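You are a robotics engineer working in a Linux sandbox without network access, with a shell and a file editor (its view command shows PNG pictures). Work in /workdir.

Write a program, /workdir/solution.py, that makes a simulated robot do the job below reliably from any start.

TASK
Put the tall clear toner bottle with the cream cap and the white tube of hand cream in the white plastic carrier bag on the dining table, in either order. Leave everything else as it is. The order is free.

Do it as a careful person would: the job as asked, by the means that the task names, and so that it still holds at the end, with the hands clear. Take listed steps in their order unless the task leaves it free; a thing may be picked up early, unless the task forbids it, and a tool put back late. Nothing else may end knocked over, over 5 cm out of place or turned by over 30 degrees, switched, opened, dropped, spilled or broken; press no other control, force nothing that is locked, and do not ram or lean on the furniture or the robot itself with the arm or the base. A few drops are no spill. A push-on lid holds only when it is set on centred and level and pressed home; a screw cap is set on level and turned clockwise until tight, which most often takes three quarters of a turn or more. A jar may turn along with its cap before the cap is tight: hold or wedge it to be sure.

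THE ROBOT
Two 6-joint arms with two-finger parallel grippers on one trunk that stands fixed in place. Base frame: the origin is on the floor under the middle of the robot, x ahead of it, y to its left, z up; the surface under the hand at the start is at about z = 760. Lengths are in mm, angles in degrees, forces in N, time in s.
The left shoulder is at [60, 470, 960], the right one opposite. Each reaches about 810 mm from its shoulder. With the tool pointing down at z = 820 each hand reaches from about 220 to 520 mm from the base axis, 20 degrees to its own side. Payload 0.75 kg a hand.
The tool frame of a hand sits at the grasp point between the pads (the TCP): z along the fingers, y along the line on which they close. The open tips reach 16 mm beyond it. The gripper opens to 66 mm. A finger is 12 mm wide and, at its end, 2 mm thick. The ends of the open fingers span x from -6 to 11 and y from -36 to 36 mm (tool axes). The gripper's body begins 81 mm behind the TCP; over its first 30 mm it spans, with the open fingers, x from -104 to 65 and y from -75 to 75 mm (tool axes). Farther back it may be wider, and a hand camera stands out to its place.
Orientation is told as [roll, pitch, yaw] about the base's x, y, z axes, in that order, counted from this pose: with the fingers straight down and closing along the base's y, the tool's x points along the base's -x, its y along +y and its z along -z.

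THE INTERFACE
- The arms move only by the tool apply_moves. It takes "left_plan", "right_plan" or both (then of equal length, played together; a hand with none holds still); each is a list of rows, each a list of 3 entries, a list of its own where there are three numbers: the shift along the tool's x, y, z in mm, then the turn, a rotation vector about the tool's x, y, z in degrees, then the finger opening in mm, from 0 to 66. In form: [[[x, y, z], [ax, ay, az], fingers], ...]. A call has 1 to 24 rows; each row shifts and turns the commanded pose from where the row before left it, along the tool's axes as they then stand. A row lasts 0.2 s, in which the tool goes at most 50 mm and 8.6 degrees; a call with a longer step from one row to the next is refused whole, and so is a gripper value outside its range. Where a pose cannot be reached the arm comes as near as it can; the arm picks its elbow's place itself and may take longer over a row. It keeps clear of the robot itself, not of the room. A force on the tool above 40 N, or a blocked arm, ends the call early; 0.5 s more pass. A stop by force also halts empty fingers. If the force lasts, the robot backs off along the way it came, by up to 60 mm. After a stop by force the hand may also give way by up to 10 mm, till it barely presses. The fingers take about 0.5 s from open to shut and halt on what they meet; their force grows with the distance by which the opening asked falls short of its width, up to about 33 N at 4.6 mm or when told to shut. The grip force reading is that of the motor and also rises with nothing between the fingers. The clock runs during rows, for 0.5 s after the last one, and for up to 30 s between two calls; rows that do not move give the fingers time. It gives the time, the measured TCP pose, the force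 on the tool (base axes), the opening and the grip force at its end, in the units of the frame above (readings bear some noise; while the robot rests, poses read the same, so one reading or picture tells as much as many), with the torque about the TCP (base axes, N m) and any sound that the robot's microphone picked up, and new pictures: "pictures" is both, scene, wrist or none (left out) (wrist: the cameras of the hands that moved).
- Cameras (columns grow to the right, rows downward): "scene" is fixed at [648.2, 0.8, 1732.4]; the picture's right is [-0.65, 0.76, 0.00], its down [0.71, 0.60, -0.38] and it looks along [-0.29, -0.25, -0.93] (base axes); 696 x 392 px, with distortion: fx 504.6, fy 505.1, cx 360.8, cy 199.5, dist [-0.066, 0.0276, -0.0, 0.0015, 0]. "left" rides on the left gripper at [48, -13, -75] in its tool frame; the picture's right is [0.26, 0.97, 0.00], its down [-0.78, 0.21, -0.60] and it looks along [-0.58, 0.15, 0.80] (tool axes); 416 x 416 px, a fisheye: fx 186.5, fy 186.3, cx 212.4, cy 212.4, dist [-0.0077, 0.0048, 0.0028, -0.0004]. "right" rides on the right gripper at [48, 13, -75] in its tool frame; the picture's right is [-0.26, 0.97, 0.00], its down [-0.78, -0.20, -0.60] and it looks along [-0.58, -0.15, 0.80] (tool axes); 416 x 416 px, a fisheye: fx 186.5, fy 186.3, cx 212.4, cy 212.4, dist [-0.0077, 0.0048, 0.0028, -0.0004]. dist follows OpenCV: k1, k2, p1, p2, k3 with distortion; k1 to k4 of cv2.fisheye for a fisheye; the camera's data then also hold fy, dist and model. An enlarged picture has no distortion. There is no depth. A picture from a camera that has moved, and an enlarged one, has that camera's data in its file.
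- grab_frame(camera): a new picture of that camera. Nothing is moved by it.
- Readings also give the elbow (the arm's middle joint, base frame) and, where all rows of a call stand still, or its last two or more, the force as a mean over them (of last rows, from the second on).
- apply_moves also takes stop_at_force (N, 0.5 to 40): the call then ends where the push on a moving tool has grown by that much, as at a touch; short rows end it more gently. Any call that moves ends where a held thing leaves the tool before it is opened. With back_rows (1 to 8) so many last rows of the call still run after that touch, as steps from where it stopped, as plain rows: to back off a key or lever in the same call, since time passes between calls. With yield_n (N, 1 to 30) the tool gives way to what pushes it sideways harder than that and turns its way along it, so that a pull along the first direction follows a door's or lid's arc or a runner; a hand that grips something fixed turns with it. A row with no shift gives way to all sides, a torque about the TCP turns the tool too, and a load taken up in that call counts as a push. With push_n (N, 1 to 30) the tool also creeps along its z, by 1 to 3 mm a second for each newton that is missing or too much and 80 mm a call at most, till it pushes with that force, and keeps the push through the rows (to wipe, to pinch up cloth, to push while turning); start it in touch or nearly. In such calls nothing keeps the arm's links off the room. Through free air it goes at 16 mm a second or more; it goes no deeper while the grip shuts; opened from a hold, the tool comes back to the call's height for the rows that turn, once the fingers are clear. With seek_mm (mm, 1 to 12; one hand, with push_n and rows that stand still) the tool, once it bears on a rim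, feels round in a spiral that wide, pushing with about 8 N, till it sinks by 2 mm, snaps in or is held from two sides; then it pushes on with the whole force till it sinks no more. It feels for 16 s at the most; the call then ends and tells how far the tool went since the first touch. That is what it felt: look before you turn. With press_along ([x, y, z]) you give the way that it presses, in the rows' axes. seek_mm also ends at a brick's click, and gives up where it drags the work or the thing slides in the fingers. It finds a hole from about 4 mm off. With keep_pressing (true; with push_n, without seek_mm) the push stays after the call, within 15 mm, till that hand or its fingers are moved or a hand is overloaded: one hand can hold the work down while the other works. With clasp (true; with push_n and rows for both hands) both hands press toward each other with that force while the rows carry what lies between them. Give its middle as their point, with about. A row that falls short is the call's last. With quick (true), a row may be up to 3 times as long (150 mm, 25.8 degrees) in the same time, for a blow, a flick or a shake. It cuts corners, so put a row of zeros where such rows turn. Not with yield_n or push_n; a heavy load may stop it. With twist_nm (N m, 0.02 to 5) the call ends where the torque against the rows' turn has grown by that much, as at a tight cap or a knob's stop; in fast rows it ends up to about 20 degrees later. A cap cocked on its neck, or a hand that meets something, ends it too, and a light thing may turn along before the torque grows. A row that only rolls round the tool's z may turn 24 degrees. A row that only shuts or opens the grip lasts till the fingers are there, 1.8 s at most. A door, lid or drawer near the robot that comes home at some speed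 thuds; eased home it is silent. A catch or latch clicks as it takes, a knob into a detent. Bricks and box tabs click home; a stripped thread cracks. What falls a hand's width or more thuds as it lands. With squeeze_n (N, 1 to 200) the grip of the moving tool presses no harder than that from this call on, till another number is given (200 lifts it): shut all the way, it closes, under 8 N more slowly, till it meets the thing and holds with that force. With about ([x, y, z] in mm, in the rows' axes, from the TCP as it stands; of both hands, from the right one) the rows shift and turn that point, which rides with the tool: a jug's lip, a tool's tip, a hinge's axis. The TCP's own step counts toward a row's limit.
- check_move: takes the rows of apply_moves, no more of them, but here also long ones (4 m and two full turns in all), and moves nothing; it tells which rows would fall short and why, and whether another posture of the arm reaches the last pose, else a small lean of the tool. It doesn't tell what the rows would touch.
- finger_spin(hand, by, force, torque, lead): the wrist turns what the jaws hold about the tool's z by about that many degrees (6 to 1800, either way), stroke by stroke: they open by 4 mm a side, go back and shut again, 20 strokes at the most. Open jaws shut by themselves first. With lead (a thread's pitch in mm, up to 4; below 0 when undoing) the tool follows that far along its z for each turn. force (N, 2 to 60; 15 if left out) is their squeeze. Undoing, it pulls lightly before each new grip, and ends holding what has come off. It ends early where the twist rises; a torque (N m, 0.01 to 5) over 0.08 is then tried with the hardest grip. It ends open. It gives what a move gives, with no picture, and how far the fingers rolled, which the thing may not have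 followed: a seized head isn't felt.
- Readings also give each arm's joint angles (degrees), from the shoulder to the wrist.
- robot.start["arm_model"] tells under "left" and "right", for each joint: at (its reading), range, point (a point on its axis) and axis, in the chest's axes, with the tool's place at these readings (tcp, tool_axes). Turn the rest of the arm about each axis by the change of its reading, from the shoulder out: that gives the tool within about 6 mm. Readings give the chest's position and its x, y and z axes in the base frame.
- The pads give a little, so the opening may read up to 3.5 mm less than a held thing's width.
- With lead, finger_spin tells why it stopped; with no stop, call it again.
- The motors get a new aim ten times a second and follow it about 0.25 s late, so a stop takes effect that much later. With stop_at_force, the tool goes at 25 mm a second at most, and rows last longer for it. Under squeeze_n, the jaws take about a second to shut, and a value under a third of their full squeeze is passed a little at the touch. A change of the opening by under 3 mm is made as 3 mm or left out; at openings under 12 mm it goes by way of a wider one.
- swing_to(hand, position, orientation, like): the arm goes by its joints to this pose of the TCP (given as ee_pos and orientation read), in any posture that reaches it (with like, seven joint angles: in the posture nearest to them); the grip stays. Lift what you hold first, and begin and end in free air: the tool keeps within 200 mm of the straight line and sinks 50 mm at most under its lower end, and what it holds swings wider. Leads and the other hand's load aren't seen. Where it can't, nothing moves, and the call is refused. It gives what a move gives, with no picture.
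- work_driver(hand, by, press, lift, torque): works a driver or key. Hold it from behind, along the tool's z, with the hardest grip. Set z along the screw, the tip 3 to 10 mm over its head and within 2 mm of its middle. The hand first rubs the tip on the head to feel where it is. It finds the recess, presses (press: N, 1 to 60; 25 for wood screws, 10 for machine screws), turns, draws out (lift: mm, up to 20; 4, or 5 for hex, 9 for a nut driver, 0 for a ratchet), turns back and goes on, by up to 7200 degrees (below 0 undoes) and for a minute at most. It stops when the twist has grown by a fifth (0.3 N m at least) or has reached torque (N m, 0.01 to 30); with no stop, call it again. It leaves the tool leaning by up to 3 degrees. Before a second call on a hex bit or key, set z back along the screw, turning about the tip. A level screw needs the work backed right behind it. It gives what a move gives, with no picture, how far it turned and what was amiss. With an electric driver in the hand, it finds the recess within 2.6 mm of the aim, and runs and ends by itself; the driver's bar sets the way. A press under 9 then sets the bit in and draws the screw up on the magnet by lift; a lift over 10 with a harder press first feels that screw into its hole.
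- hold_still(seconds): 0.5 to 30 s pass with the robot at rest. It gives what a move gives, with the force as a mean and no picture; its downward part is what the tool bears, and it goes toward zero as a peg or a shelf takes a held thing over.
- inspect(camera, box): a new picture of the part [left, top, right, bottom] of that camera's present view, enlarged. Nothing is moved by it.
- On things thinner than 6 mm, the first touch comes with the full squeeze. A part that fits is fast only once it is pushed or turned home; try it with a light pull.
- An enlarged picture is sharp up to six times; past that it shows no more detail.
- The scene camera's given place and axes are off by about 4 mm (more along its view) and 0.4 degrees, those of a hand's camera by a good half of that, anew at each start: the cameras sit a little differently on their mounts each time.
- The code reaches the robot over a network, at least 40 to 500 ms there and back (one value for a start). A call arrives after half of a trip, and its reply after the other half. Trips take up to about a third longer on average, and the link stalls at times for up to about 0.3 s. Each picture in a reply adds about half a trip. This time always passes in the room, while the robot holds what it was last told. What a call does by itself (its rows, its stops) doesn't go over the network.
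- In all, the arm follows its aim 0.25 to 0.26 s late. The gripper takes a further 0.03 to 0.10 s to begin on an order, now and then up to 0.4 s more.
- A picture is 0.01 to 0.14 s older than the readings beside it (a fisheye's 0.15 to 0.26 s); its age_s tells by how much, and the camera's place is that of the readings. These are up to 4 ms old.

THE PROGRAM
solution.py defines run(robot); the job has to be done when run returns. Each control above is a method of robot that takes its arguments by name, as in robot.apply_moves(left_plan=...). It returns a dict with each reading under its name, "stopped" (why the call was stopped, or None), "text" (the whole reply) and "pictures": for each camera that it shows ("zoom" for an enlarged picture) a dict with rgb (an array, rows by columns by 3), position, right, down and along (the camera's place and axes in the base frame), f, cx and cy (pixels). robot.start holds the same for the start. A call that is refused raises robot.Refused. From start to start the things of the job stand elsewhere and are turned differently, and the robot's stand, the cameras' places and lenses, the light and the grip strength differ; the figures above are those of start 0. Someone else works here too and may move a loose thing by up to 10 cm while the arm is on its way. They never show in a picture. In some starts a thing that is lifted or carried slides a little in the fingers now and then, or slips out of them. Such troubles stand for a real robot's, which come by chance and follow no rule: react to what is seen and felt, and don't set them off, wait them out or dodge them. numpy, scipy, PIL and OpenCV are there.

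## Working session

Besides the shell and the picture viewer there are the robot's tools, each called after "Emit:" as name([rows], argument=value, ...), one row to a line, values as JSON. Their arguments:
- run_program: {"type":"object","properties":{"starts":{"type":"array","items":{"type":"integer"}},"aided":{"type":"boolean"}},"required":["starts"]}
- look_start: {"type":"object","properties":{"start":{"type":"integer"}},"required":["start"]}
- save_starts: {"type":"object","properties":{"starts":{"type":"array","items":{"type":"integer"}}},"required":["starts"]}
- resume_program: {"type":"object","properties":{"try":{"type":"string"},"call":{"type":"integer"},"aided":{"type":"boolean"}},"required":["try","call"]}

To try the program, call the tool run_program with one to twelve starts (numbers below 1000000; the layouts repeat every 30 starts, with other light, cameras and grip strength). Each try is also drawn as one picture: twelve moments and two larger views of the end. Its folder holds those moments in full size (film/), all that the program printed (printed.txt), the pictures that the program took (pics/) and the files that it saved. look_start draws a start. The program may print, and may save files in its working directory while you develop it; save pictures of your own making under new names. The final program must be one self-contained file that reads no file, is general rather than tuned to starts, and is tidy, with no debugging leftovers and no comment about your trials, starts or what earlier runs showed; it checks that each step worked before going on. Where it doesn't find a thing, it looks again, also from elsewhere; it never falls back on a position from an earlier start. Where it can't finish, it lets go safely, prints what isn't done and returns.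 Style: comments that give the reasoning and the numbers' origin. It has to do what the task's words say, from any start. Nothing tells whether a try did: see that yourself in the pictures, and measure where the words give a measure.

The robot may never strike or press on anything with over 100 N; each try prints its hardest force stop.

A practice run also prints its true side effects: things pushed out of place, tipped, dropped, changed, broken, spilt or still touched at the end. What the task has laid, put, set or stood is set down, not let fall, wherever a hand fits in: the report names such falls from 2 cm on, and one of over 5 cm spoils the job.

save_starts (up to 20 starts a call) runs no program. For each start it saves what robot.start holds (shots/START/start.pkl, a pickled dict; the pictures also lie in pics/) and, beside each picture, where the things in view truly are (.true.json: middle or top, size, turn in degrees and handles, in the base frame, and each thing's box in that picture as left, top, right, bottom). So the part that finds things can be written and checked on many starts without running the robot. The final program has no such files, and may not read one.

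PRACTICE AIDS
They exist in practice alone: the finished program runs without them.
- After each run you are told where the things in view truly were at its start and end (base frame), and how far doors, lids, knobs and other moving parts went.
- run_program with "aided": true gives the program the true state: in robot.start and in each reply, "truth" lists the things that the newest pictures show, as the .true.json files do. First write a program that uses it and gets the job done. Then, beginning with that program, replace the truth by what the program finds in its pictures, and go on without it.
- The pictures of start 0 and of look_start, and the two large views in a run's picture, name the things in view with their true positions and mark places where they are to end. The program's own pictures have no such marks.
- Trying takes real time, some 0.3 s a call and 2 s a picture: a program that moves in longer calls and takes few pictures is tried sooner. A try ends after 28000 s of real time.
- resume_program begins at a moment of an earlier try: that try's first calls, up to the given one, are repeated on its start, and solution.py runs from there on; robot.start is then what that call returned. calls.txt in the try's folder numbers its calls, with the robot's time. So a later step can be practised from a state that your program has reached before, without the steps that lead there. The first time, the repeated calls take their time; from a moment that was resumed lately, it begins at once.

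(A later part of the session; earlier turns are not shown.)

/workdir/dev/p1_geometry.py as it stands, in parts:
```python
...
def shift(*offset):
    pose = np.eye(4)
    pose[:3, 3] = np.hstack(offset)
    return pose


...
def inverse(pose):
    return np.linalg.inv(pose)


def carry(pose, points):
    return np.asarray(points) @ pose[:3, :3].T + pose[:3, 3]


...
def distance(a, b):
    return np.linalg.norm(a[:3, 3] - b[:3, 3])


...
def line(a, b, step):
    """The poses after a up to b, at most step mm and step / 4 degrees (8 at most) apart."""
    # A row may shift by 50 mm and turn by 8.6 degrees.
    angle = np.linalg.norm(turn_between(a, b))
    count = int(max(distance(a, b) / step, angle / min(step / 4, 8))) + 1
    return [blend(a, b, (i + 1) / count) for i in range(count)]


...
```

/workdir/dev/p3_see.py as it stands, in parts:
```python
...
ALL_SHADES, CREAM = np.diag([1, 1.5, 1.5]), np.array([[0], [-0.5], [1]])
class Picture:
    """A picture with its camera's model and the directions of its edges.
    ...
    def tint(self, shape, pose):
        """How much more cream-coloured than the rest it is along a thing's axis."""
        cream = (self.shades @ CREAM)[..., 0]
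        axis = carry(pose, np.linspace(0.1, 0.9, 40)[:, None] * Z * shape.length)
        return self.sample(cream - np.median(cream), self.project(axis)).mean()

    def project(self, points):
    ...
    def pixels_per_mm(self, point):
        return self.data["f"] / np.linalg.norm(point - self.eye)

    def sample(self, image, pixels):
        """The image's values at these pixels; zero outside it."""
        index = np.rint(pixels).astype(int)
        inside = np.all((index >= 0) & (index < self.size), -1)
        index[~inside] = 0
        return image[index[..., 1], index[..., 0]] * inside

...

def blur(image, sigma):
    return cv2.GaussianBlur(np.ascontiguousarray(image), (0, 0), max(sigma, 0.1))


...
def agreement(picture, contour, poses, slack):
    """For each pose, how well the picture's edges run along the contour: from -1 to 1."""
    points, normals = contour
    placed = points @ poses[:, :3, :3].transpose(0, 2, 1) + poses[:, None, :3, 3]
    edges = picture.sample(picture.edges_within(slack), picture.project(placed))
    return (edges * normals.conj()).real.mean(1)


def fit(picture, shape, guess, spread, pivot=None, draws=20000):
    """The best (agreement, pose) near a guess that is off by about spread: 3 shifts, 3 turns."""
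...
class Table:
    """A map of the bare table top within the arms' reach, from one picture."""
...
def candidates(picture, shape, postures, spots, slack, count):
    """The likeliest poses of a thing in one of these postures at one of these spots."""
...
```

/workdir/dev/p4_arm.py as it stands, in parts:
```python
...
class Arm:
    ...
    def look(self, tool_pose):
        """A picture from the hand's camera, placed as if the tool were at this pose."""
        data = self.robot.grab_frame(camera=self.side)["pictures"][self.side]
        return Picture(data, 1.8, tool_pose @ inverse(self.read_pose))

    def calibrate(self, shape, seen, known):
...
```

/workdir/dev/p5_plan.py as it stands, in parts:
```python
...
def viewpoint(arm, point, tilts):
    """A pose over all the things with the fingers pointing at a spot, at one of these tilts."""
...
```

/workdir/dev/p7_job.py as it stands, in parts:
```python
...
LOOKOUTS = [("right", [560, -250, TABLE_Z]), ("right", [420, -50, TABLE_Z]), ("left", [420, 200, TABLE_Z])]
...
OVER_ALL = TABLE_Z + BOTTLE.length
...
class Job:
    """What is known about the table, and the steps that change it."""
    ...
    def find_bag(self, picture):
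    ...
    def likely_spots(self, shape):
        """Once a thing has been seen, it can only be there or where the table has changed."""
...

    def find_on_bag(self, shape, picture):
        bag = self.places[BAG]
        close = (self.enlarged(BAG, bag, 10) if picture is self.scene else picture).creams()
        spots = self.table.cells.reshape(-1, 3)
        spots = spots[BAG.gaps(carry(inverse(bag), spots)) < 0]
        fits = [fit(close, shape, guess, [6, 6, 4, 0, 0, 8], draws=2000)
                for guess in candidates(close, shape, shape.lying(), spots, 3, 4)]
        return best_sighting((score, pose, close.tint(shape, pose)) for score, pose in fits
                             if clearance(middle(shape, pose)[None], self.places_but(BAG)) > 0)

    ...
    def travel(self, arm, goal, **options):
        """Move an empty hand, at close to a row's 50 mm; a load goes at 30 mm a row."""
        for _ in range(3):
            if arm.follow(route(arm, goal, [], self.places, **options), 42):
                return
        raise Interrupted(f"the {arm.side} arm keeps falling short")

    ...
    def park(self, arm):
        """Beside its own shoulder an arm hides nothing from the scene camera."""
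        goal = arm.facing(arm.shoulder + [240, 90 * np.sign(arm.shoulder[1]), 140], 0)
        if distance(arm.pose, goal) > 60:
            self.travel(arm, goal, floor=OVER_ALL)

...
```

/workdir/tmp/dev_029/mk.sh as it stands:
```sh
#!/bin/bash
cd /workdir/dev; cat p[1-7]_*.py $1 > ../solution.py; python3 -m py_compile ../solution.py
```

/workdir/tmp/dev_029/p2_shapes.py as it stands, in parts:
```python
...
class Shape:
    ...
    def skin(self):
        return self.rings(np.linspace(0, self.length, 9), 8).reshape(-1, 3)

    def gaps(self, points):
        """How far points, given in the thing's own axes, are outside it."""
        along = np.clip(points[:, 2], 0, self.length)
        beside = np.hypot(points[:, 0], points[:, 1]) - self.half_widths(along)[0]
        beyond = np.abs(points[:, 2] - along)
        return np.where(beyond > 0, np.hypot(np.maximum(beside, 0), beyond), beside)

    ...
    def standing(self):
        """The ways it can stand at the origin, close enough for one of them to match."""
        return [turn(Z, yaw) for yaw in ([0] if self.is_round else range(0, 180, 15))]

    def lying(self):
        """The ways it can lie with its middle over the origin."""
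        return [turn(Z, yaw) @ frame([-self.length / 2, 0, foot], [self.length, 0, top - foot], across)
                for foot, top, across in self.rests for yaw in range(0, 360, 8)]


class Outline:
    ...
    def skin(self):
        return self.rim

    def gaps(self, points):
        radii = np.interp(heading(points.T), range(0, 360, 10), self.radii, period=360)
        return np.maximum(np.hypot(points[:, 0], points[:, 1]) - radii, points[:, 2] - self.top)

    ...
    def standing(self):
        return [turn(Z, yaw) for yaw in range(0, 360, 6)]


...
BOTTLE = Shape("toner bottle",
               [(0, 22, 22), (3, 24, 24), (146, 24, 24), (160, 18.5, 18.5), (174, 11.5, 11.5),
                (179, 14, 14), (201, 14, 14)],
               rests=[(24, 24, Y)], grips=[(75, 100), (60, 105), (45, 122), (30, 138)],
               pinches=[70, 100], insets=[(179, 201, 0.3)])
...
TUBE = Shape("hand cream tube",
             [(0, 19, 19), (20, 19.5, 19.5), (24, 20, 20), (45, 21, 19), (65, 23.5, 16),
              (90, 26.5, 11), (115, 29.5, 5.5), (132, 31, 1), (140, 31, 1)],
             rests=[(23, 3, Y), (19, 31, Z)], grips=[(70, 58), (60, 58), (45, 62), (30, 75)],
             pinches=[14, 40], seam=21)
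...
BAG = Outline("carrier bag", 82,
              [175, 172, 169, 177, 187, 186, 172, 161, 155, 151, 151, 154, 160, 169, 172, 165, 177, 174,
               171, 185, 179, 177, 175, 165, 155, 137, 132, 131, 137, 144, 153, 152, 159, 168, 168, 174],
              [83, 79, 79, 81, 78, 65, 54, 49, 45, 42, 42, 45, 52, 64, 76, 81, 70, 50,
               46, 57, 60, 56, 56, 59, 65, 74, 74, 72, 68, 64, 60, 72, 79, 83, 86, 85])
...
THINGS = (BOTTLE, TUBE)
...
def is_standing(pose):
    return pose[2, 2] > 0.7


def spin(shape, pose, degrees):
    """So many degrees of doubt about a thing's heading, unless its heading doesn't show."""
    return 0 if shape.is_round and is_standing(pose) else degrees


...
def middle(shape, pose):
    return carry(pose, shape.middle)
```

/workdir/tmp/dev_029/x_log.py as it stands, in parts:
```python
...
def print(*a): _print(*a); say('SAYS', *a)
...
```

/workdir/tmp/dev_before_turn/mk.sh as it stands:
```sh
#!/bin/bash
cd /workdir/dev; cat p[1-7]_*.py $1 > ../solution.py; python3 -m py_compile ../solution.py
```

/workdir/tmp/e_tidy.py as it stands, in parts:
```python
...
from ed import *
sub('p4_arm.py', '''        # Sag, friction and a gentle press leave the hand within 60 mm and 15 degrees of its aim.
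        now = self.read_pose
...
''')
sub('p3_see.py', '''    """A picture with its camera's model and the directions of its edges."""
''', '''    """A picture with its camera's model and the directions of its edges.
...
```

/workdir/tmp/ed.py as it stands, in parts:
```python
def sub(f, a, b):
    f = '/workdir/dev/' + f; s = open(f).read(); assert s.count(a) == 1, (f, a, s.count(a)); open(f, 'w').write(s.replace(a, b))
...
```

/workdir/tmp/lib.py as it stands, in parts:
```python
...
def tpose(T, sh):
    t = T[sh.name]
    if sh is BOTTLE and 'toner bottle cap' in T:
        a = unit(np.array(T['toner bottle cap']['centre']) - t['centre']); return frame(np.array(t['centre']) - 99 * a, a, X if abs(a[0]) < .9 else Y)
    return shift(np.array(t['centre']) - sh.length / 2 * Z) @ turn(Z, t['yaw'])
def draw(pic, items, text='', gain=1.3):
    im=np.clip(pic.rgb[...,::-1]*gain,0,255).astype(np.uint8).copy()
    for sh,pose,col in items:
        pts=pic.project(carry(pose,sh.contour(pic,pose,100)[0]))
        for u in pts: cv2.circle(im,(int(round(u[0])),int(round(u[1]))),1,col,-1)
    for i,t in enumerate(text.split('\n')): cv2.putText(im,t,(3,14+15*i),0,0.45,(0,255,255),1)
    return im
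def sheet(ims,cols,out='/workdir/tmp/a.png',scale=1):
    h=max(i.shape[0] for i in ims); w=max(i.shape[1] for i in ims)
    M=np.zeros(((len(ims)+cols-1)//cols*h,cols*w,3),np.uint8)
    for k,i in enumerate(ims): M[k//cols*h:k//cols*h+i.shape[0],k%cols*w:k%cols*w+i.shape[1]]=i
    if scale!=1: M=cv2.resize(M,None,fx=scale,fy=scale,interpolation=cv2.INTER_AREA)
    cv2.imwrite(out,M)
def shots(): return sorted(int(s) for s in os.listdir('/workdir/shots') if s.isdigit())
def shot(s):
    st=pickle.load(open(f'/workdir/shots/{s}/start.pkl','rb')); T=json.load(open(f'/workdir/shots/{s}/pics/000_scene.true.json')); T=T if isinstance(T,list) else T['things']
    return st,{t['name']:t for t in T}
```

Emit:
run_program(starts=[622,623,624,625,626,627,628,629,641,648,650,651], aided=true)

```text
start 622: the program ran to its end; ended at 53 s after 39 calls; force stops 0; side effects: none; picture: runs/033_start622/film.png
truly, at the start (base frame, mm): toner bottle middle [418.0, 102.0, 859.0], turned -128.0 degrees; plastic carrier bag middle [644.0, -247.0, 806.0]; hand cream tube middle [585.0, 80.0, 830.0], turned -91.0 degrees; toner bottle cap middle [418.0, 102.0, 953.0], turned -128.0 degrees
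truly, at the end (base frame, mm): toner bottle middle [418.0, 102.0, 859.0], turned -128.0 degrees; plastic carrier bag middle [644.0, -247.0, 806.0]; hand cream tube middle [585.0, 80.0, 830.0], turned -91.0 degrees

start 623: the program ran to its end; ended at 60 s after 39 calls; force stops 0; side effects: none; picture: runs/033_start623/film.png
truly, at the start (base frame, mm): toner bottle middle [398.0, 128.0, 859.0], turned 178.0 degrees; plastic carrier bag middle [644.0, -297.0, 806.0]; hand cream tube middle [475.0, -47.0, 830.0], turned 97.0 degrees; toner bottle cap middle [398.0, 128.0, 953.0], turned 178.0 degrees
truly, at the end (base frame, mm): toner bottle middle [398.0, 128.0, 859.0], turned 178.0 degrees; plastic carrier bag middle [644.0, -297.0, 806.0]; hand cream tube middle [475.0, -47.0, 830.0], turned 97.0 degrees

start 624: the program ran to its end; ended at 51 s after 39 calls; force stops 0; side effects: none; picture: runs/033_start624/film.png
truly, at the start (base frame, mm): toner bottle middle [306.0, -112.0, 859.0], turned -155.0 degrees; plastic carrier bag middle [644.0, -248.0, 806.0]; hand cream tube middle [474.0, 38.0, 830.0], turned -179.0 degrees; toner bottle cap middle [306.0, -112.0, 953.0], turned -155.0 degrees
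truly, at the end (base frame, mm): toner bottle middle [306.0, -112.0, 859.0], turned -155.0 degrees; plastic carrier bag middle [644.0, -248.0, 806.0]; hand cream tube middle [474.0, 38.0, 830.0], turned -179.0 degrees

start 625: the program ran to its end; ended at 56 s after 39 calls; force stops 0; side effects: none; picture: runs/033_start625/film.png
truly, at the start (base frame, mm): toner bottle middle [257.0, 119.0, 859.0], turned 179.0 degrees; plastic carrier bag middle [644.0, -197.0, 806.0]; hand cream tube middle [445.0, 1.0, 830.0], turned -4.0 degrees; toner bottle cap middle [257.0, 119.0, 953.0], turned 180.0 degrees
truly, at the end (base frame, mm): toner bottle middle [257.0, 119.0, 859.0], turned 179.0 degrees; plastic carrier bag middle [644.0, -197.0, 806.0]; hand cream tube middle [445.0, 1.0, 830.0], turned -4.0 degrees

start 626: the program ran to its end; ended at 51 s after 39 calls; force stops 0; side effects: none; picture: runs/033_start626/film.png
truly, at the start (base frame, mm): toner bottle middle [237.0, -47.0, 859.0], turned -92.0 degrees; plastic carrier bag middle [644.0, -247.0, 806.0]; hand cream tube middle [499.0, 11.0, 830.0], turned -100.0 degrees; toner bottle cap middle [237.0, -47.0, 953.0], turned -92.0 degrees
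truly, at the end (base frame, mm): toner bottle middle [237.0, -47.0, 859.0], turned -92.0 degrees; plastic carrier bag middle [644.0, -247.0, 806.0]; hand cream tube middle [499.0, 11.0, 830.0], turned -100.0 degrees

start 627: the program ran to its end; ended at 54 s after 39 calls; force stops 0; side effects: none; picture: runs/033_start627/film.png
truly, at the start (base frame, mm): toner bottle middle [367.0, 43.0, 859.0], turned -24.0 degrees; plastic carrier bag middle [644.0, -297.0, 806.0]; hand cream tube middle [351.0, 198.0, 830.0], turned -25.0 degrees; toner bottle cap middle [367.0, 43.0, 953.0], turned -24.0 degrees
truly, at the end (base frame, mm): toner bottle middle [367.0, 43.0, 859.0], turned -24.0 degrees; plastic carrier bag middle [644.0, -297.0, 806.0]; hand cream tube middle [351.0, 198.0, 830.0], turned -25.0 degrees

start 628: the program ran to its end; ended at 66 s after 39 calls; force stops 0; side effects: none; picture: runs/033_start628/film.png
truly, at the start (base frame, mm): toner bottle middle [298.0, 20.0, 859.0], turned 70.0 degrees; plastic carrier bag middle [644.0, -198.0, 806.0]; hand cream tube middle [448.0, 119.0, 830.0], turned -143.0 degrees; toner bottle cap middle [298.0, 20.0, 953.0], turned 70.0 degrees
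truly, at the end (base frame, mm): toner bottle middle [298.0, 20.0, 859.0], turned 70.0 degrees; plastic carrier bag middle [644.0, -198.0, 806.0]; hand cream tube middle [448.0, 119.0, 830.0], turned -143.0 degrees

start 629: the program ran to its end; ended at 59 s after 39 calls; force stops 0; side effects: none; picture: runs/033_start629/film.png
truly, at the start (base frame, mm): toner bottle middle [333.0, -114.0, 859.0], turned 151.0 degrees; plastic carrier bag middle [644.0, -248.0, 806.0]; hand cream tube middle [513.0, 66.0, 830.0], turned 93.0 degrees; toner bottle cap middle [333.0, -114.0, 953.0], turned 151.0 degrees
truly, at the end (base frame, mm): toner bottle middle [333.0, -114.0, 859.0], turned 151.0 degrees; plastic carrier bag middle [644.0, -248.0, 806.0]; hand cream tube middle [513.0, 66.0, 830.0], turned 93.0 degrees

start 641: the program ran to its end; ended at 63 s after 39 calls; force stops 0; side effects: none; picture: runs/033_start641/film.png
truly, at the start (base frame, mm): toner bottle middle [242.0, 140.0, 859.0], turned 87.0 degrees; plastic carrier bag middle [644.0, -247.0, 806.0]; hand cream tube middle [357.0, 240.0, 830.0], turned -37.0 degrees; toner bottle cap middle [242.0, 140.0, 953.0], turned 87.0 degrees
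truly, at the end (base frame, mm): toner bottle middle [242.0, 140.0, 859.0], turned 87.0 degrees; plastic carrier bag middle [644.0, -247.0, 806.0]; hand cream tube middle [357.0, 240.0, 830.0], turned -37.0 degrees; toner bottle cap middle [242.0, 140.0, 953.0], turned 87.0 degrees

start 648: the program ran to its end; ended at 55 s after 39 calls; force stops 0; side effects: none; picture: runs/033_start648/film.png
truly, at the start (base frame, mm): toner bottle middle [262.0, 100.0, 859.0], turned 168.0 degrees; plastic carrier bag middle [644.0, -197.0, 806.0]; hand cream tube middle [521.0, 278.0, 830.0], turned -112.0 degrees; toner bottle cap middle [262.0, 100.0, 953.0], turned 168.0 degrees
truly, at the end (base frame, mm): toner bottle middle [262.0, 100.0, 859.0], turned 168.0 degrees; plastic carrier bag middle [644.0, -197.0, 806.0]; hand cream tube middle [521.0, 278.0, 830.0], turned -112.0 degrees

start 650: the program ran to its end; ended at 62 s after 39 calls; force stops 0; side effects: none; picture: runs/033_start650/film.png
truly, at the start (base frame, mm): toner bottle middle [389.0, 298.0, 859.0], turned 148.0 degrees; plastic carrier bag middle [644.0, -198.0, 806.0]; hand cream tube middle [527.0, 289.0, 830.0], turned -144.0 degrees; toner bottle cap middle [389.0, 298.0, 953.0], turned 148.0 degrees
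truly, at the end (base frame, mm): toner bottle middle [389.0, 298.0, 859.0], turned 148.0 degrees; plastic carrier bag middle [644.0, -198.0, 806.0]; hand cream tube middle [527.0, 289.0, 830.0], turned -144.0 degrees; toner bottle cap middle [389.0, 298.0, 953.0], turned 148.0 degrees

start 651: the program ran to its end; ended at 51 s after 39 calls; force stops 0; side effects: none; picture: runs/033_start651/film.png
truly, at the start (base frame, mm): toner bottle middle [356.0, 122.0, 859.0], turned -34.0 degrees; plastic carrier bag middle [644.0, -248.0, 806.0]; hand cream tube middle [345.0, 227.0, 830.0], turned -71.0 degrees; toner bottle cap middle [356.0, 122.0, 953.0], turned -34.0 degrees
truly, at the end (base frame, mm): toner bottle middle [356.0, 122.0, 859.0], turned -34.0 degrees; plastic carrier bag middle [644.0, -248.0, 806.0]; hand cream tube middle [345.0, 227.0, 830.0], turned -71.0 degrees
```

```bash
cd /workdir; cat > tmp/d1.py <<'P'
exec(open('/workdir/tmp/lib.py').read())
def rows(f):
    D=pickle.load(open(f,'rb')); T=D['T']; out=[]
    true={s:tpose(T,s) for s in THINGS}
    def label(shape,pose,kind):
        for s,p in true.items():
            d=np.linalg.norm((middle(s,p)-middle(shape,pose))[:2])
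            if s is shape and kind=='up' and d<25: return 'true'
        return 'false'
    def near(pic,shape,pose):
        # which thing it overlaps in the picture
        u=pic.project(middle(shape,pose))
        for s,p in true.items():
            if np.linalg.norm(pic.project(carry(p,np.linspace(0,1,10)[:,None]*Z*s.length))-u,axis=1).min()<35*pic.pixels_per_mm(middle(s,p)): return 'same' if s is shape else 'other'
        return 'clutter'
    for name,kind,guess,data in D['cands']:
        shape=BOTTLE if name==BOTTLE.name else TUBE; pic=Picture(data,1.5)
        sc,pose=fit(pic,shape,guess,[6,6,0,0,0,spin(shape,guess,10)],draws=3000)
        l=label(shape,pose,kind); out.append((f,'scene',name[:3],kind,l if l=='true' else near(pic,shape,pose),sc,pic.tint(shape,pose),pose,data,np.eye(4)))
    scene=Picture(D['scene'],0.7); table=Table(scene); spots=table.cells[table.suspect]; spots=spots[BAG.gaps(carry(inverse(D['bag']),spots))>0]
    for i,(data,corr) in enumerate(D['hands']):
        pic=Picture(data,1.8,corr)
        for shape in THINGS:
            for kind,postures,slack in (('up',shape.standing(),2.5),('ly',shape.lying(),4)):
                for guess in candidates(pic,shape,postures,spots,slack,3):
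                    sc,pose=fit(pic,shape,guess,[6,6,0,0,0,spin(shape,guess,10)],draws=3000)
                    d=np.linalg.norm((middle(shape,true[shape])-middle(shape,pose))[:2])
                    out.append((f,f'hand{i}',shape.name[:3],kind,'true' if kind=='up' and d<50 else near(pic,shape,pose),sc,pic.tint(shape,pose),pose,data,corr))
    return out
if __name__=='__main__':
    from multiprocessing import Pool
    fs=sorted(glob.glob('/workdir/runs/03[123]_start*/d.pkl'))
    with Pool(2) as p: R=sum(p.map(rows,fs,1),[])
    pickle.dump([r[:8] for r in R],open('/workdir/tmp/d1.pkl','wb'))
P
OMP_NUM_THREADS=1 timeout 570 python3 tmp/d1.py
```

```text
(no output)
```

```bash
cd /workdir; ls -la tmp/d1.pkl; OMP_NUM_THREADS=1 OPENBLAS_NUM_THREADS=1 python3 tmp/d1.py
```

```text
-rw-r--r-- 1 agent agent 453362 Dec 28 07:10 tmp/d1.pkl
```

```bash
cd /workdir; cat > tmp/d2.py <<'P'
import pickle,numpy as np,cv2
R=pickle.load(open('/workdir/tmp/d1.pkl','rb'))
ims=[]
for cam in ('scene','hand'):
  for name in ('ton','han'):
    im=np.full((420,560,3),255,np.uint8)
    P=lambda s,t:(int(40+s*520),int(330-t*1600))
    for s in np.arange(0,1.01,.1): cv2.line(im,P(s,-.05),P(s,.2),(220,220,220)); cv2.putText(im,'%.1f'%s,(P(s,0)[0]-10,415),0,.4,(0,0,0))
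    for t in np.arange(-.04,.2,.02): cv2.line(im,P(0,t),P(1,t),(220,220,220)); cv2.putText(im,'%.2f'%t,(0,P(0,t)[1]),0,.4,(0,0,0))
    for r in R:
        if r[1].startswith(cam) and r[2]==name:
            col={'true':(0,160,0),'other':(255,0,0),'same':(200,200,0),'clutter':(0,0,255)}[r[4]]
            cv2.circle(im,P(r[5],r[6]),3,col,-1 if r[3]=='up' else 1)
    cv2.putText(im,cam+' '+name,(60,15),0,.6,(0,0,0)); ims.append(im)
cv2.imwrite('/workdir/tmp/a.png',np.vstack([np.hstack(ims[:2]),np.hstack(ims[2:])]))
import collections
for cam in ('scene','hand1','hand2','hand3'):
  for name in ('ton','han'):
    print(cam,name,len({r[0] for r in R if r[1]==cam and r[2]==name and r[4]=='true'}))
P
python3 tmp/d2.py
```

```text
scene ton 36
scene han 35
hand1 ton 26
hand1 han 26
hand2 ton 18
hand2 han 30
hand3 ton 0
hand3 han 0
```

View /workdir/tmp/a.png

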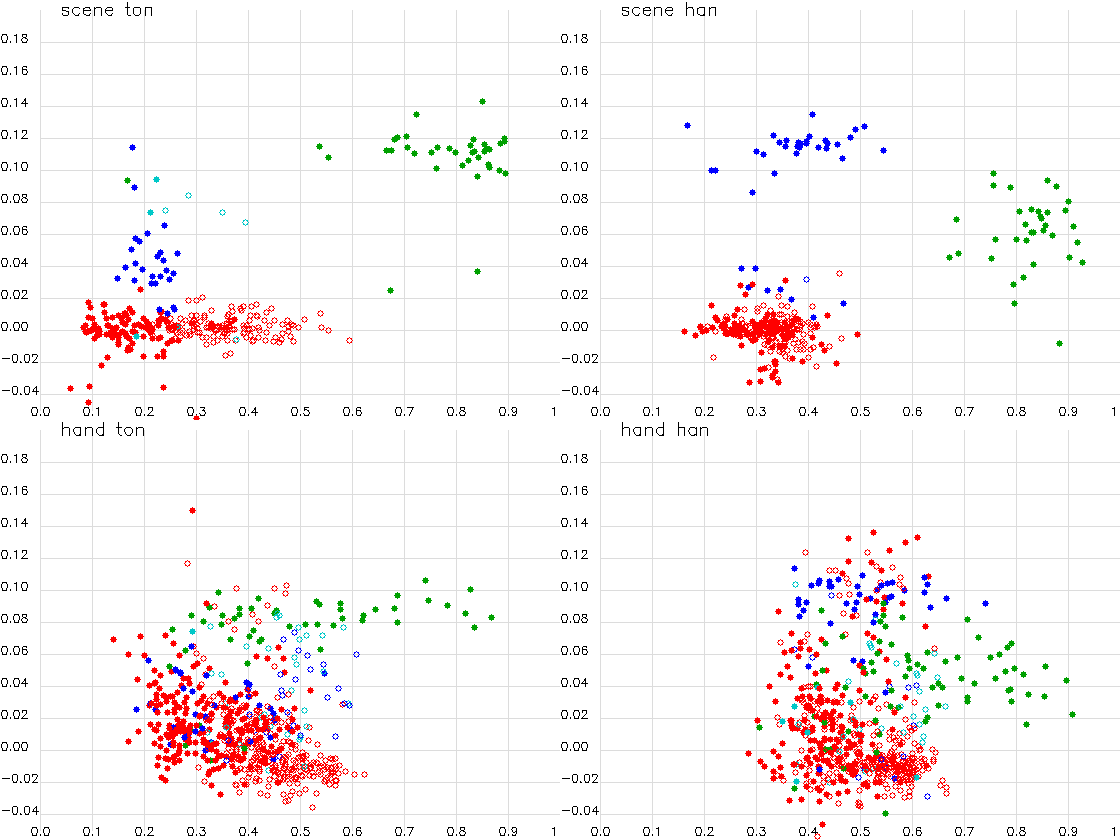

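```bash
cd /workdir; cat > tmp/d3.py <<'P'
exec(open('/workdir/tmp/lib.py').read())
R=pickle.load(open('/workdir/tmp/d1.pkl','rb'))
ims=[]
for f in sorted({r[0] for r in R}):
    for name in ('ton','han'):
        rs=[r for r in R if r[0]==f and r[1]=='scene' and r[2]==name and r[3]=='up']
        tr=[r for r in rs if r[4]=='true']; fa=[r for r in rs if r[4]!='true']
        b=max([r[5] for r in tr],default=0)
        if b<0.68 or rs[0][4]!='true' or max(r[5] for r in fa)>0.45:
            print(f[-9:-6],name,[(r[4][:3],round(r[5],2),round(float(r[6]),3),r[7][:2,3].round().tolist()) for r in rs])
        if b<0.6:
            D=pickle.load(open(f,'rb')); sh=BOTTLE if name=='ton' else TUBE; p=Picture(D['scene'],.7)
            ims.append(draw(p,[(sh,tpose(D['T'],sh),(0,255,0))],f[-9:-6]+name))
            c=[c for c in D['cands'] if c[0]==sh.name][0]; p=Picture(c[3],1.5); ims.append(draw(p,[(sh,rs[0][7],(0,255,0))],'first cand'))
sheet(ims,2)
P
python3 tmp/d3.py
```

```text
528 ton [('tru', np.float64(0.67), 0.025, [264.0, 106.0]), ('oth', np.float64(0.25), 0.031, [529.0, 283.0]), ('clu', np.float64(0.18), -0.009, [208.0, -432.0]), ('clu', np.float64(0.2), -0.004, [207.0, -485.0]), ('clu', np.float64(0.15), 0.009, [188.0, -651.0])]
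531 han [('tru', np.float64(0.67), 0.045, [343.0, 229.0]), ('clu', np.float64(0.35), 0.001, [190.0, 38.0]), ('oth', np.float64(0.38), 0.115, [357.0, 120.0]), ('clu', np.float64(0.31), -0.014, [577.0, -401.0]), ('clu', np.float64(0.33), -0.029, [222.0, 166.0])]
606 han [('tru', np.float64(0.9), 0.045, [502.0, -34.0]), ('oth', np.float64(0.54), 0.112, [242.0, 155.0]), ('clu', np.float64(0.16), -0.001, [151.0, -664.0]), ('clu', np.float64(0.21), 0.015, [191.0, -642.0]), ('clu', np.float64(0.32), 0.004, [599.0, -399.0])]
611 han [('tru', np.float64(0.85), 0.062, [355.0, 248.0]), ('oth', np.float64(0.46), 0.116, [239.0, 143.0]), ('clu', np.float64(0.43), -0.009, [209.0, 118.0]), ('oth', np.float64(0.29), 0.086, [230.0, 178.0]), ('oth', np.float64(0.32), 0.025, [192.0, 232.0])]
615 han [('tru', np.float64(0.87), 0.059, [329.0, 89.0]), ('oth', np.float64(0.47), 0.107, [257.0, 62.0]), ('clu', np.float64(0.33), -0.011, [192.0, 172.0]), ('clu', np.float64(0.39), -0.02, [220.0, 52.0]), ('clu', np.float64(0.5), -0.003, [589.0, -407.0])]
617 ton [('tru', np.float64(0.67), 0.112, [212.0, 18.0]), ('clu', np.float64(0.16), -0.001, [193.0, 259.0]), ('oth', np.float64(0.2), 0.038, [526.0, 82.0]), ('clu', np.float64(0.1), -0.005, [472.0, -524.0]), ('clu', np.float64(0.25), -0.006, [507.0, 132.0])]
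620 ton [('tru', np.float64(0.54), 0.115, [399.0, 296.0]), ('clu', np.float64(0.15), -0.008, [211.0, 385.0]), ('clu', np.float64(0.15), -0.005, [211.0, 348.0]), ('clu', np.float64(0.06), -0.037, [535.0, -504.0]), ('clu', np.float64(0.09), 0.003, [211.0, 144.0])]
620 han [('clu', np.float64(0.41), -0.004, [621.0, -351.0]), ('clu', np.float64(0.27), 0.003, [209.0, 238.0]), ('clu', np.float64(0.3), -0.006, [205.0, 403.0]), ('clu', np.float64(0.29), -0.033, [232.0, 192.0]), ('clu', np.float64(0.26), 0.001, [208.0, 154.0])]
623 ton [('tru', np.float64(0.68), 0.112, [395.0, 131.0]), ('oth', np.float64(0.18), 0.114, [487.0, -21.0]), ('oth', np.float64(0.18), 0.05, [466.0, -47.0]), ('clu', np.float64(0.2), 0.002, [615.0, -72.0]), ('clu', np.float64(0.1), -0.0, [259.0, 265.0])]
624 han [('oth', np.float64(0.49), 0.125, [304.0, -115.0]), ('tru', np.float64(0.83), 0.075, [469.0, 38.0]), ('clu', np.float64(0.23), 0.006, [206.0, -719.0]), ('clu', np.float64(0.34), -0.06, [266.0, -754.0]), ('clu', np.float64(0.32), 0.002, [578.0, 132.0])]
625 han [('tru', np.float64(0.76), 0.09, [448.0, 2.0]), ('oth', np.float64(0.47), 0.017, [230.0, 169.0]), ('oth', np.float64(0.51), 0.127, [260.0, 114.0]), ('clu', np.float64(0.34), 0.005, [151.0, -569.0]), ('clu', np.float64(0.45), -0.021, [229.0, 93.0])]
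629 han [('tru', np.float64(0.93), 0.042, [508.0, 62.0]), ('oth', np.float64(0.48), 0.12, [327.0, -114.0]), ('clu', np.float64(0.36), -0.01, [588.0, 254.0]), ('clu', np.float64(0.34), -0.033, [628.0, 207.0]), ('clu', np.float64(0.22), 0.008, [633.0, 247.0])]
```

View /workdir/tmp/a.png

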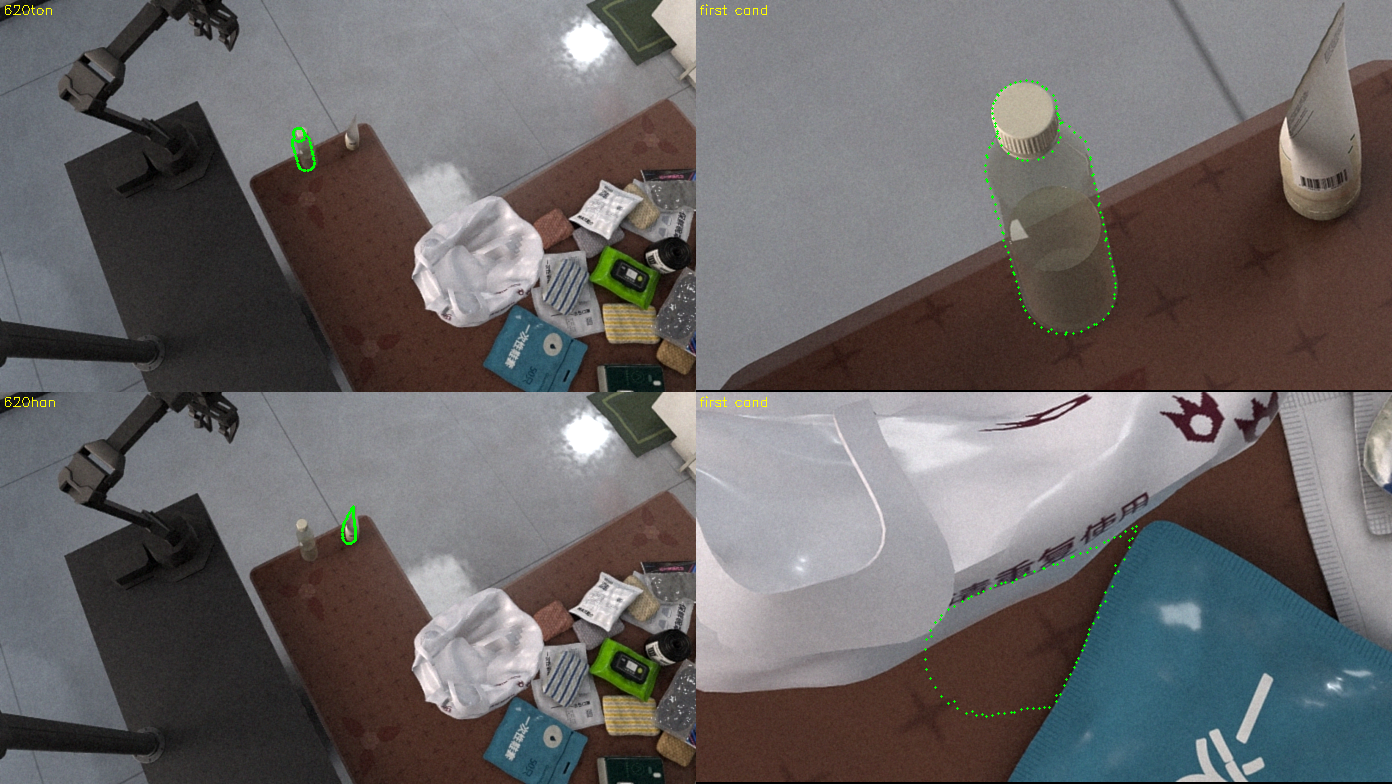

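```bash
cd /workdir; cat > tmp/d4.py <<'P'
exec(open('/workdir/tmp/lib.py').read())
def cands(picture, shape, postures, spots, slack, count, ks):
    found = {k:[] for k in ks}
    cream = (picture.shades @ CREAM)[..., 0]; cream=cream-np.median(cream)
    axis=np.linspace(0.1,0.9,8)[:,None]*Z*shape.length
    tiles = np.unique(spots[:, :2] // 120, axis=0, return_inverse=True)[1].ravel()
    for tile in np.unique(tiles):
        here = spots[tiles == tile]
        pixels = slack * picture.pixels_per_mm(here[0])
        for posture in postures:
            poses = np.tile(posture, (len(here), 1, 1)); poses[:, :3, 3] += here
            contour = shape.contour(picture, shift(here.mean(0)) @ posture, 40)
            scores = agreement(picture, contour, poses, pixels)
            tint=picture.sample(cream,picture.project(carry(posture,axis)+here[:,None])).mean(1)
            for k in ks:
                s=scores+k*np.clip(tint,0,.05); found[k].append((s.max(), poses[s.argmax()]))
    out={}
    for k in ks:
        best = []
        for s, pose in sorted(found[k], key=lambda entry: -entry[0]):
            if len(best) < count and all(distance(pose, other) > 30 for _,other in best): best.append((s,pose))
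        out[k]=best
    return out
def one(f):
    if isinstance(f,str): D=pickle.load(open(f,'rb')); T=D['T']; data=D['scene']; tag=f[-9:-6]
    else:
        st,T=shot(f); data=st['pictures']['scene']; tag='s%d'%f
    p=Picture(data,.7); table=Table(p); spots=table.cells[table.suspect]
    if BAG.name not in T and 'plastic carrier bag' in T: spots=spots[BAG.gaps(spots-np.append(T['plastic carrier bag']['centre'][:2],760))>0]
    res=[]
    for sh in THINGS:
        if sh.name not in T: continue
        tp=tpose(T,sh)
        out=cands(p,sh,sh.standing(),spots,2.5,25,(0,2,4))
        ranks=[next((i for i,(s,q) in enumerate(b) if distance(q,tp)<25),99) for k,b in out.items()]
        res.append((tag,sh.name[:3],ranks,round(float(np.linalg.norm(spots-tp[:3,3],axis=1).min()))))
    return res
from multiprocessing import Pool
fs=sorted(glob.glob('/workdir/runs/03[123]_start*/d.pkl'))+shots()
with Pool(2) as p: R=sum(p.map(one,fs,1),[])
print(len(R))
for r in R:
    if max(r[2])>1: print(r)
P
OMP_NUM_THREADS=1 OPENBLAS_NUM_THREADS=1 python3 tmp/d4.py
```

```text
352
('620', 'han', [5, 1, 0], 2)
('s38', 'ton', [5, 2, 1], 2)
('s259', 'han', [2, 1, 1], 2)
('s267', 'han', [2, 4, 5], 2)
('s278', 'ton', [6, 3, 0], 2)
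```

```bash
cd /workdir; cat > tmp/d5.py <<'P'
exec(open('/workdir/tmp/lib.py').read())
def one(f):
    L=pickle.load(open(f,'rb')); out=[]
    for who,name,d,guess,spread,kw,score,pose,T,_,_ in L['fits']:
        if 'search' not in who or name not in T or name==BAG.name: continue
        sh=BOTTLE if name==BOTTLE.name else TUBE
        if d.get('model')=='fisheye': continue
        p=Picture(d,1.5 if 'find_on_bag' not in who else 2.5)
        e=np.linalg.norm((middle(sh,pose)-T[name]['centre'])[:2])
        oth=[t for n,t in T.items() if n in (BOTTLE.name,TUBE.name) and n!=name]
        lab='true' if e<22 else 'same' if e<70 else 'other' if oth and np.linalg.norm((middle(sh,pose)-oth[0]['centre'])[:2])<70 else 'clutter'
        kind='bag' if 'find_on_bag' in who else 'up' if is_standing(pose) else 'ly'
        out.append((f.split('/')[-2],kind,name[:3],lab,score,float(p.tint(sh,pose)),middle(sh,pose)))
    return out
from multiprocessing import Pool
fs=sorted(glob.glob('/workdir/runs/02[1-8]_start*/log.pkl'))
with Pool(2) as p: R=sum(p.map(one,fs,1),[])
pickle.dump(R,open('/workdir/tmp/d5.pkl','wb'))
ims=[]
for kind in ('up','ly','bag'):
  row=[]
  for name in ('ton','han'):
    im=np.full((380,560,3),255,np.uint8)
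    P=lambda s,t:(int(40+s*520),int(290-t*1600))
    for s in np.arange(0,1.01,.1): cv2.line(im,P(s,-.05),P(s,.2),(220,220,220)); cv2.putText(im,'%.1f'%s,(P(s,0)[0]-10,375),0,.4,(0,0,0))
    for t in np.arange(-.04,.2,.02): cv2.line(im,P(0,t),P(1,t),(220,220,220)); cv2.putText(im,'%.2f'%t,(0,P(0,t)[1]),0,.4,(0,0,0))
    for r in R:
        if r[1]==kind and r[2]==name:
            cv2.circle(im,P(r[4],r[5]),3,{'true':(0,160,0),'other':(255,0,0),'same':(200,200,0),'clutter':(0,0,255)}[r[3]],-1)
    cv2.putText(im,kind+' '+name,(60,15),0,.6,(0,0,0)); row.append(im)
  ims.append(np.hstack(row))
cv2.imwrite('/workdir/tmp/a.png',np.vstack(ims))
P
OMP_NUM_THREADS=1 OPENBLAS_NUM_THREADS=1 python3 tmp/d5.py
```

```text
(no output)
```

View /workdir/tmp/a.png

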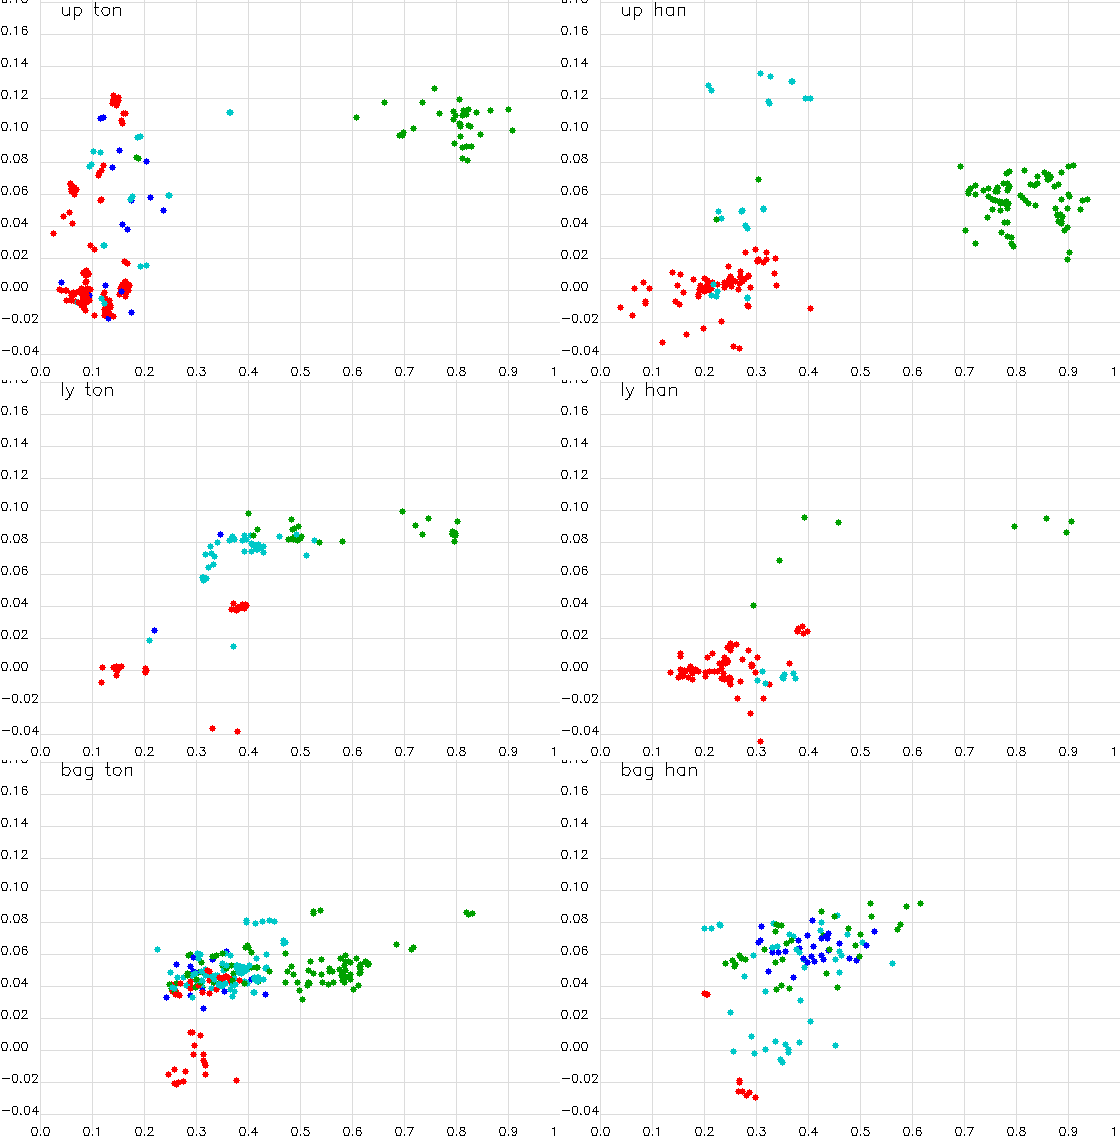

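```bash
cd /workdir; cp -r dev tmp/dev_030; cat > tmp/e_view.py <<'P'
import sys; sys.path.insert(0,'/workdir/tmp')
from ed import *
sub('p3_see.py', '''def blur(image, sigma):''', '''class View(Picture):
    """A camera's whole picture, of which parts can be enlarged as long as the camera stays."""

    def __init__(self, robot, camera, grain, correction=np.eye(4)):
        super().__init__(robot.grab_frame(camera=camera)["pictures"][camera], grain, correction)
        self.robot, self.camera = robot, camera

    def enlarged(self, shape, pose, margin):
        """A close view of a thing with margin mm round it."""
        pixels = self.project(carry(pose, shape.skin()))
        margin *= self.pixels_per_mm(pose[:3, 3])
        low = np.clip(pixels.min(0) - margin, 0, self.size - 20)
        high = np.clip(pixels.max(0) + margin, low + 20, self.size)
        reply = self.robot.inspect(camera=self.camera, box=[int(v) for v in (*low, *high)])
        return Picture(reply["pictures"]["zoom"], 1.5, self.correction)


def blur(image, sigma):''')
sub('p4_arm.py', '''        data = self.robot.grab_frame(camera=self.side)["pictures"][self.side]
        return Picture(data, 1.8, tool_pose @ inverse(self.read_pose))
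''', '''        return View(self.robot, self.side, 1.8, tool_pose @ inverse(self.read_pose))
''')
P
python3 tmp/e_view.py; cat > dev/x_collect.py <<'P'


# ===== data collection =====
import pickle
def run(robot):
    job = Job(robot); T = {t['name']: t for t in robot.start['truth']}
    for arm in (job.left, job.right): job.park(arm)
    r = robot.grab_frame(camera='scene'); T.update({t['name']: t for t in r['truth']})
    job.scene = Picture(r['pictures']['scene'], grain=0.7); job.table = job.first_table = Table(job.scene)
    job.find_bag(job.scene)
    D = dict(scene=job.scene.data, T=T, bag=job.places.get(BAG), cands=[], hands=[])
    for i, (side, spot) in enumerate(LOOKOUTS):
        arm = getattr(job, side)
        job.travel(arm, viewpoint(arm, np.array(spot), (10, 20, 30, 40)), floor=OVER_ALL)
        v = arm.look(arm.pose); D['hands'].append((v.data, v.correction))
        for shape in THINGS:
            for guess in candidates(v, shape, shape.standing(), job.likely_spots(shape), 2.5, 6):
                try: D['cands'].append((i, shape.name, guess, v.enlarged(shape, guess, 35).data, v.correction))
                except robot.Refused as e: print('refused', e)
        job.park(arm)
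    pickle.dump(D, open('d.pkl', 'wb'))
P
bash dev/mk.sh x_collect.py
```

```text
(no output)
```

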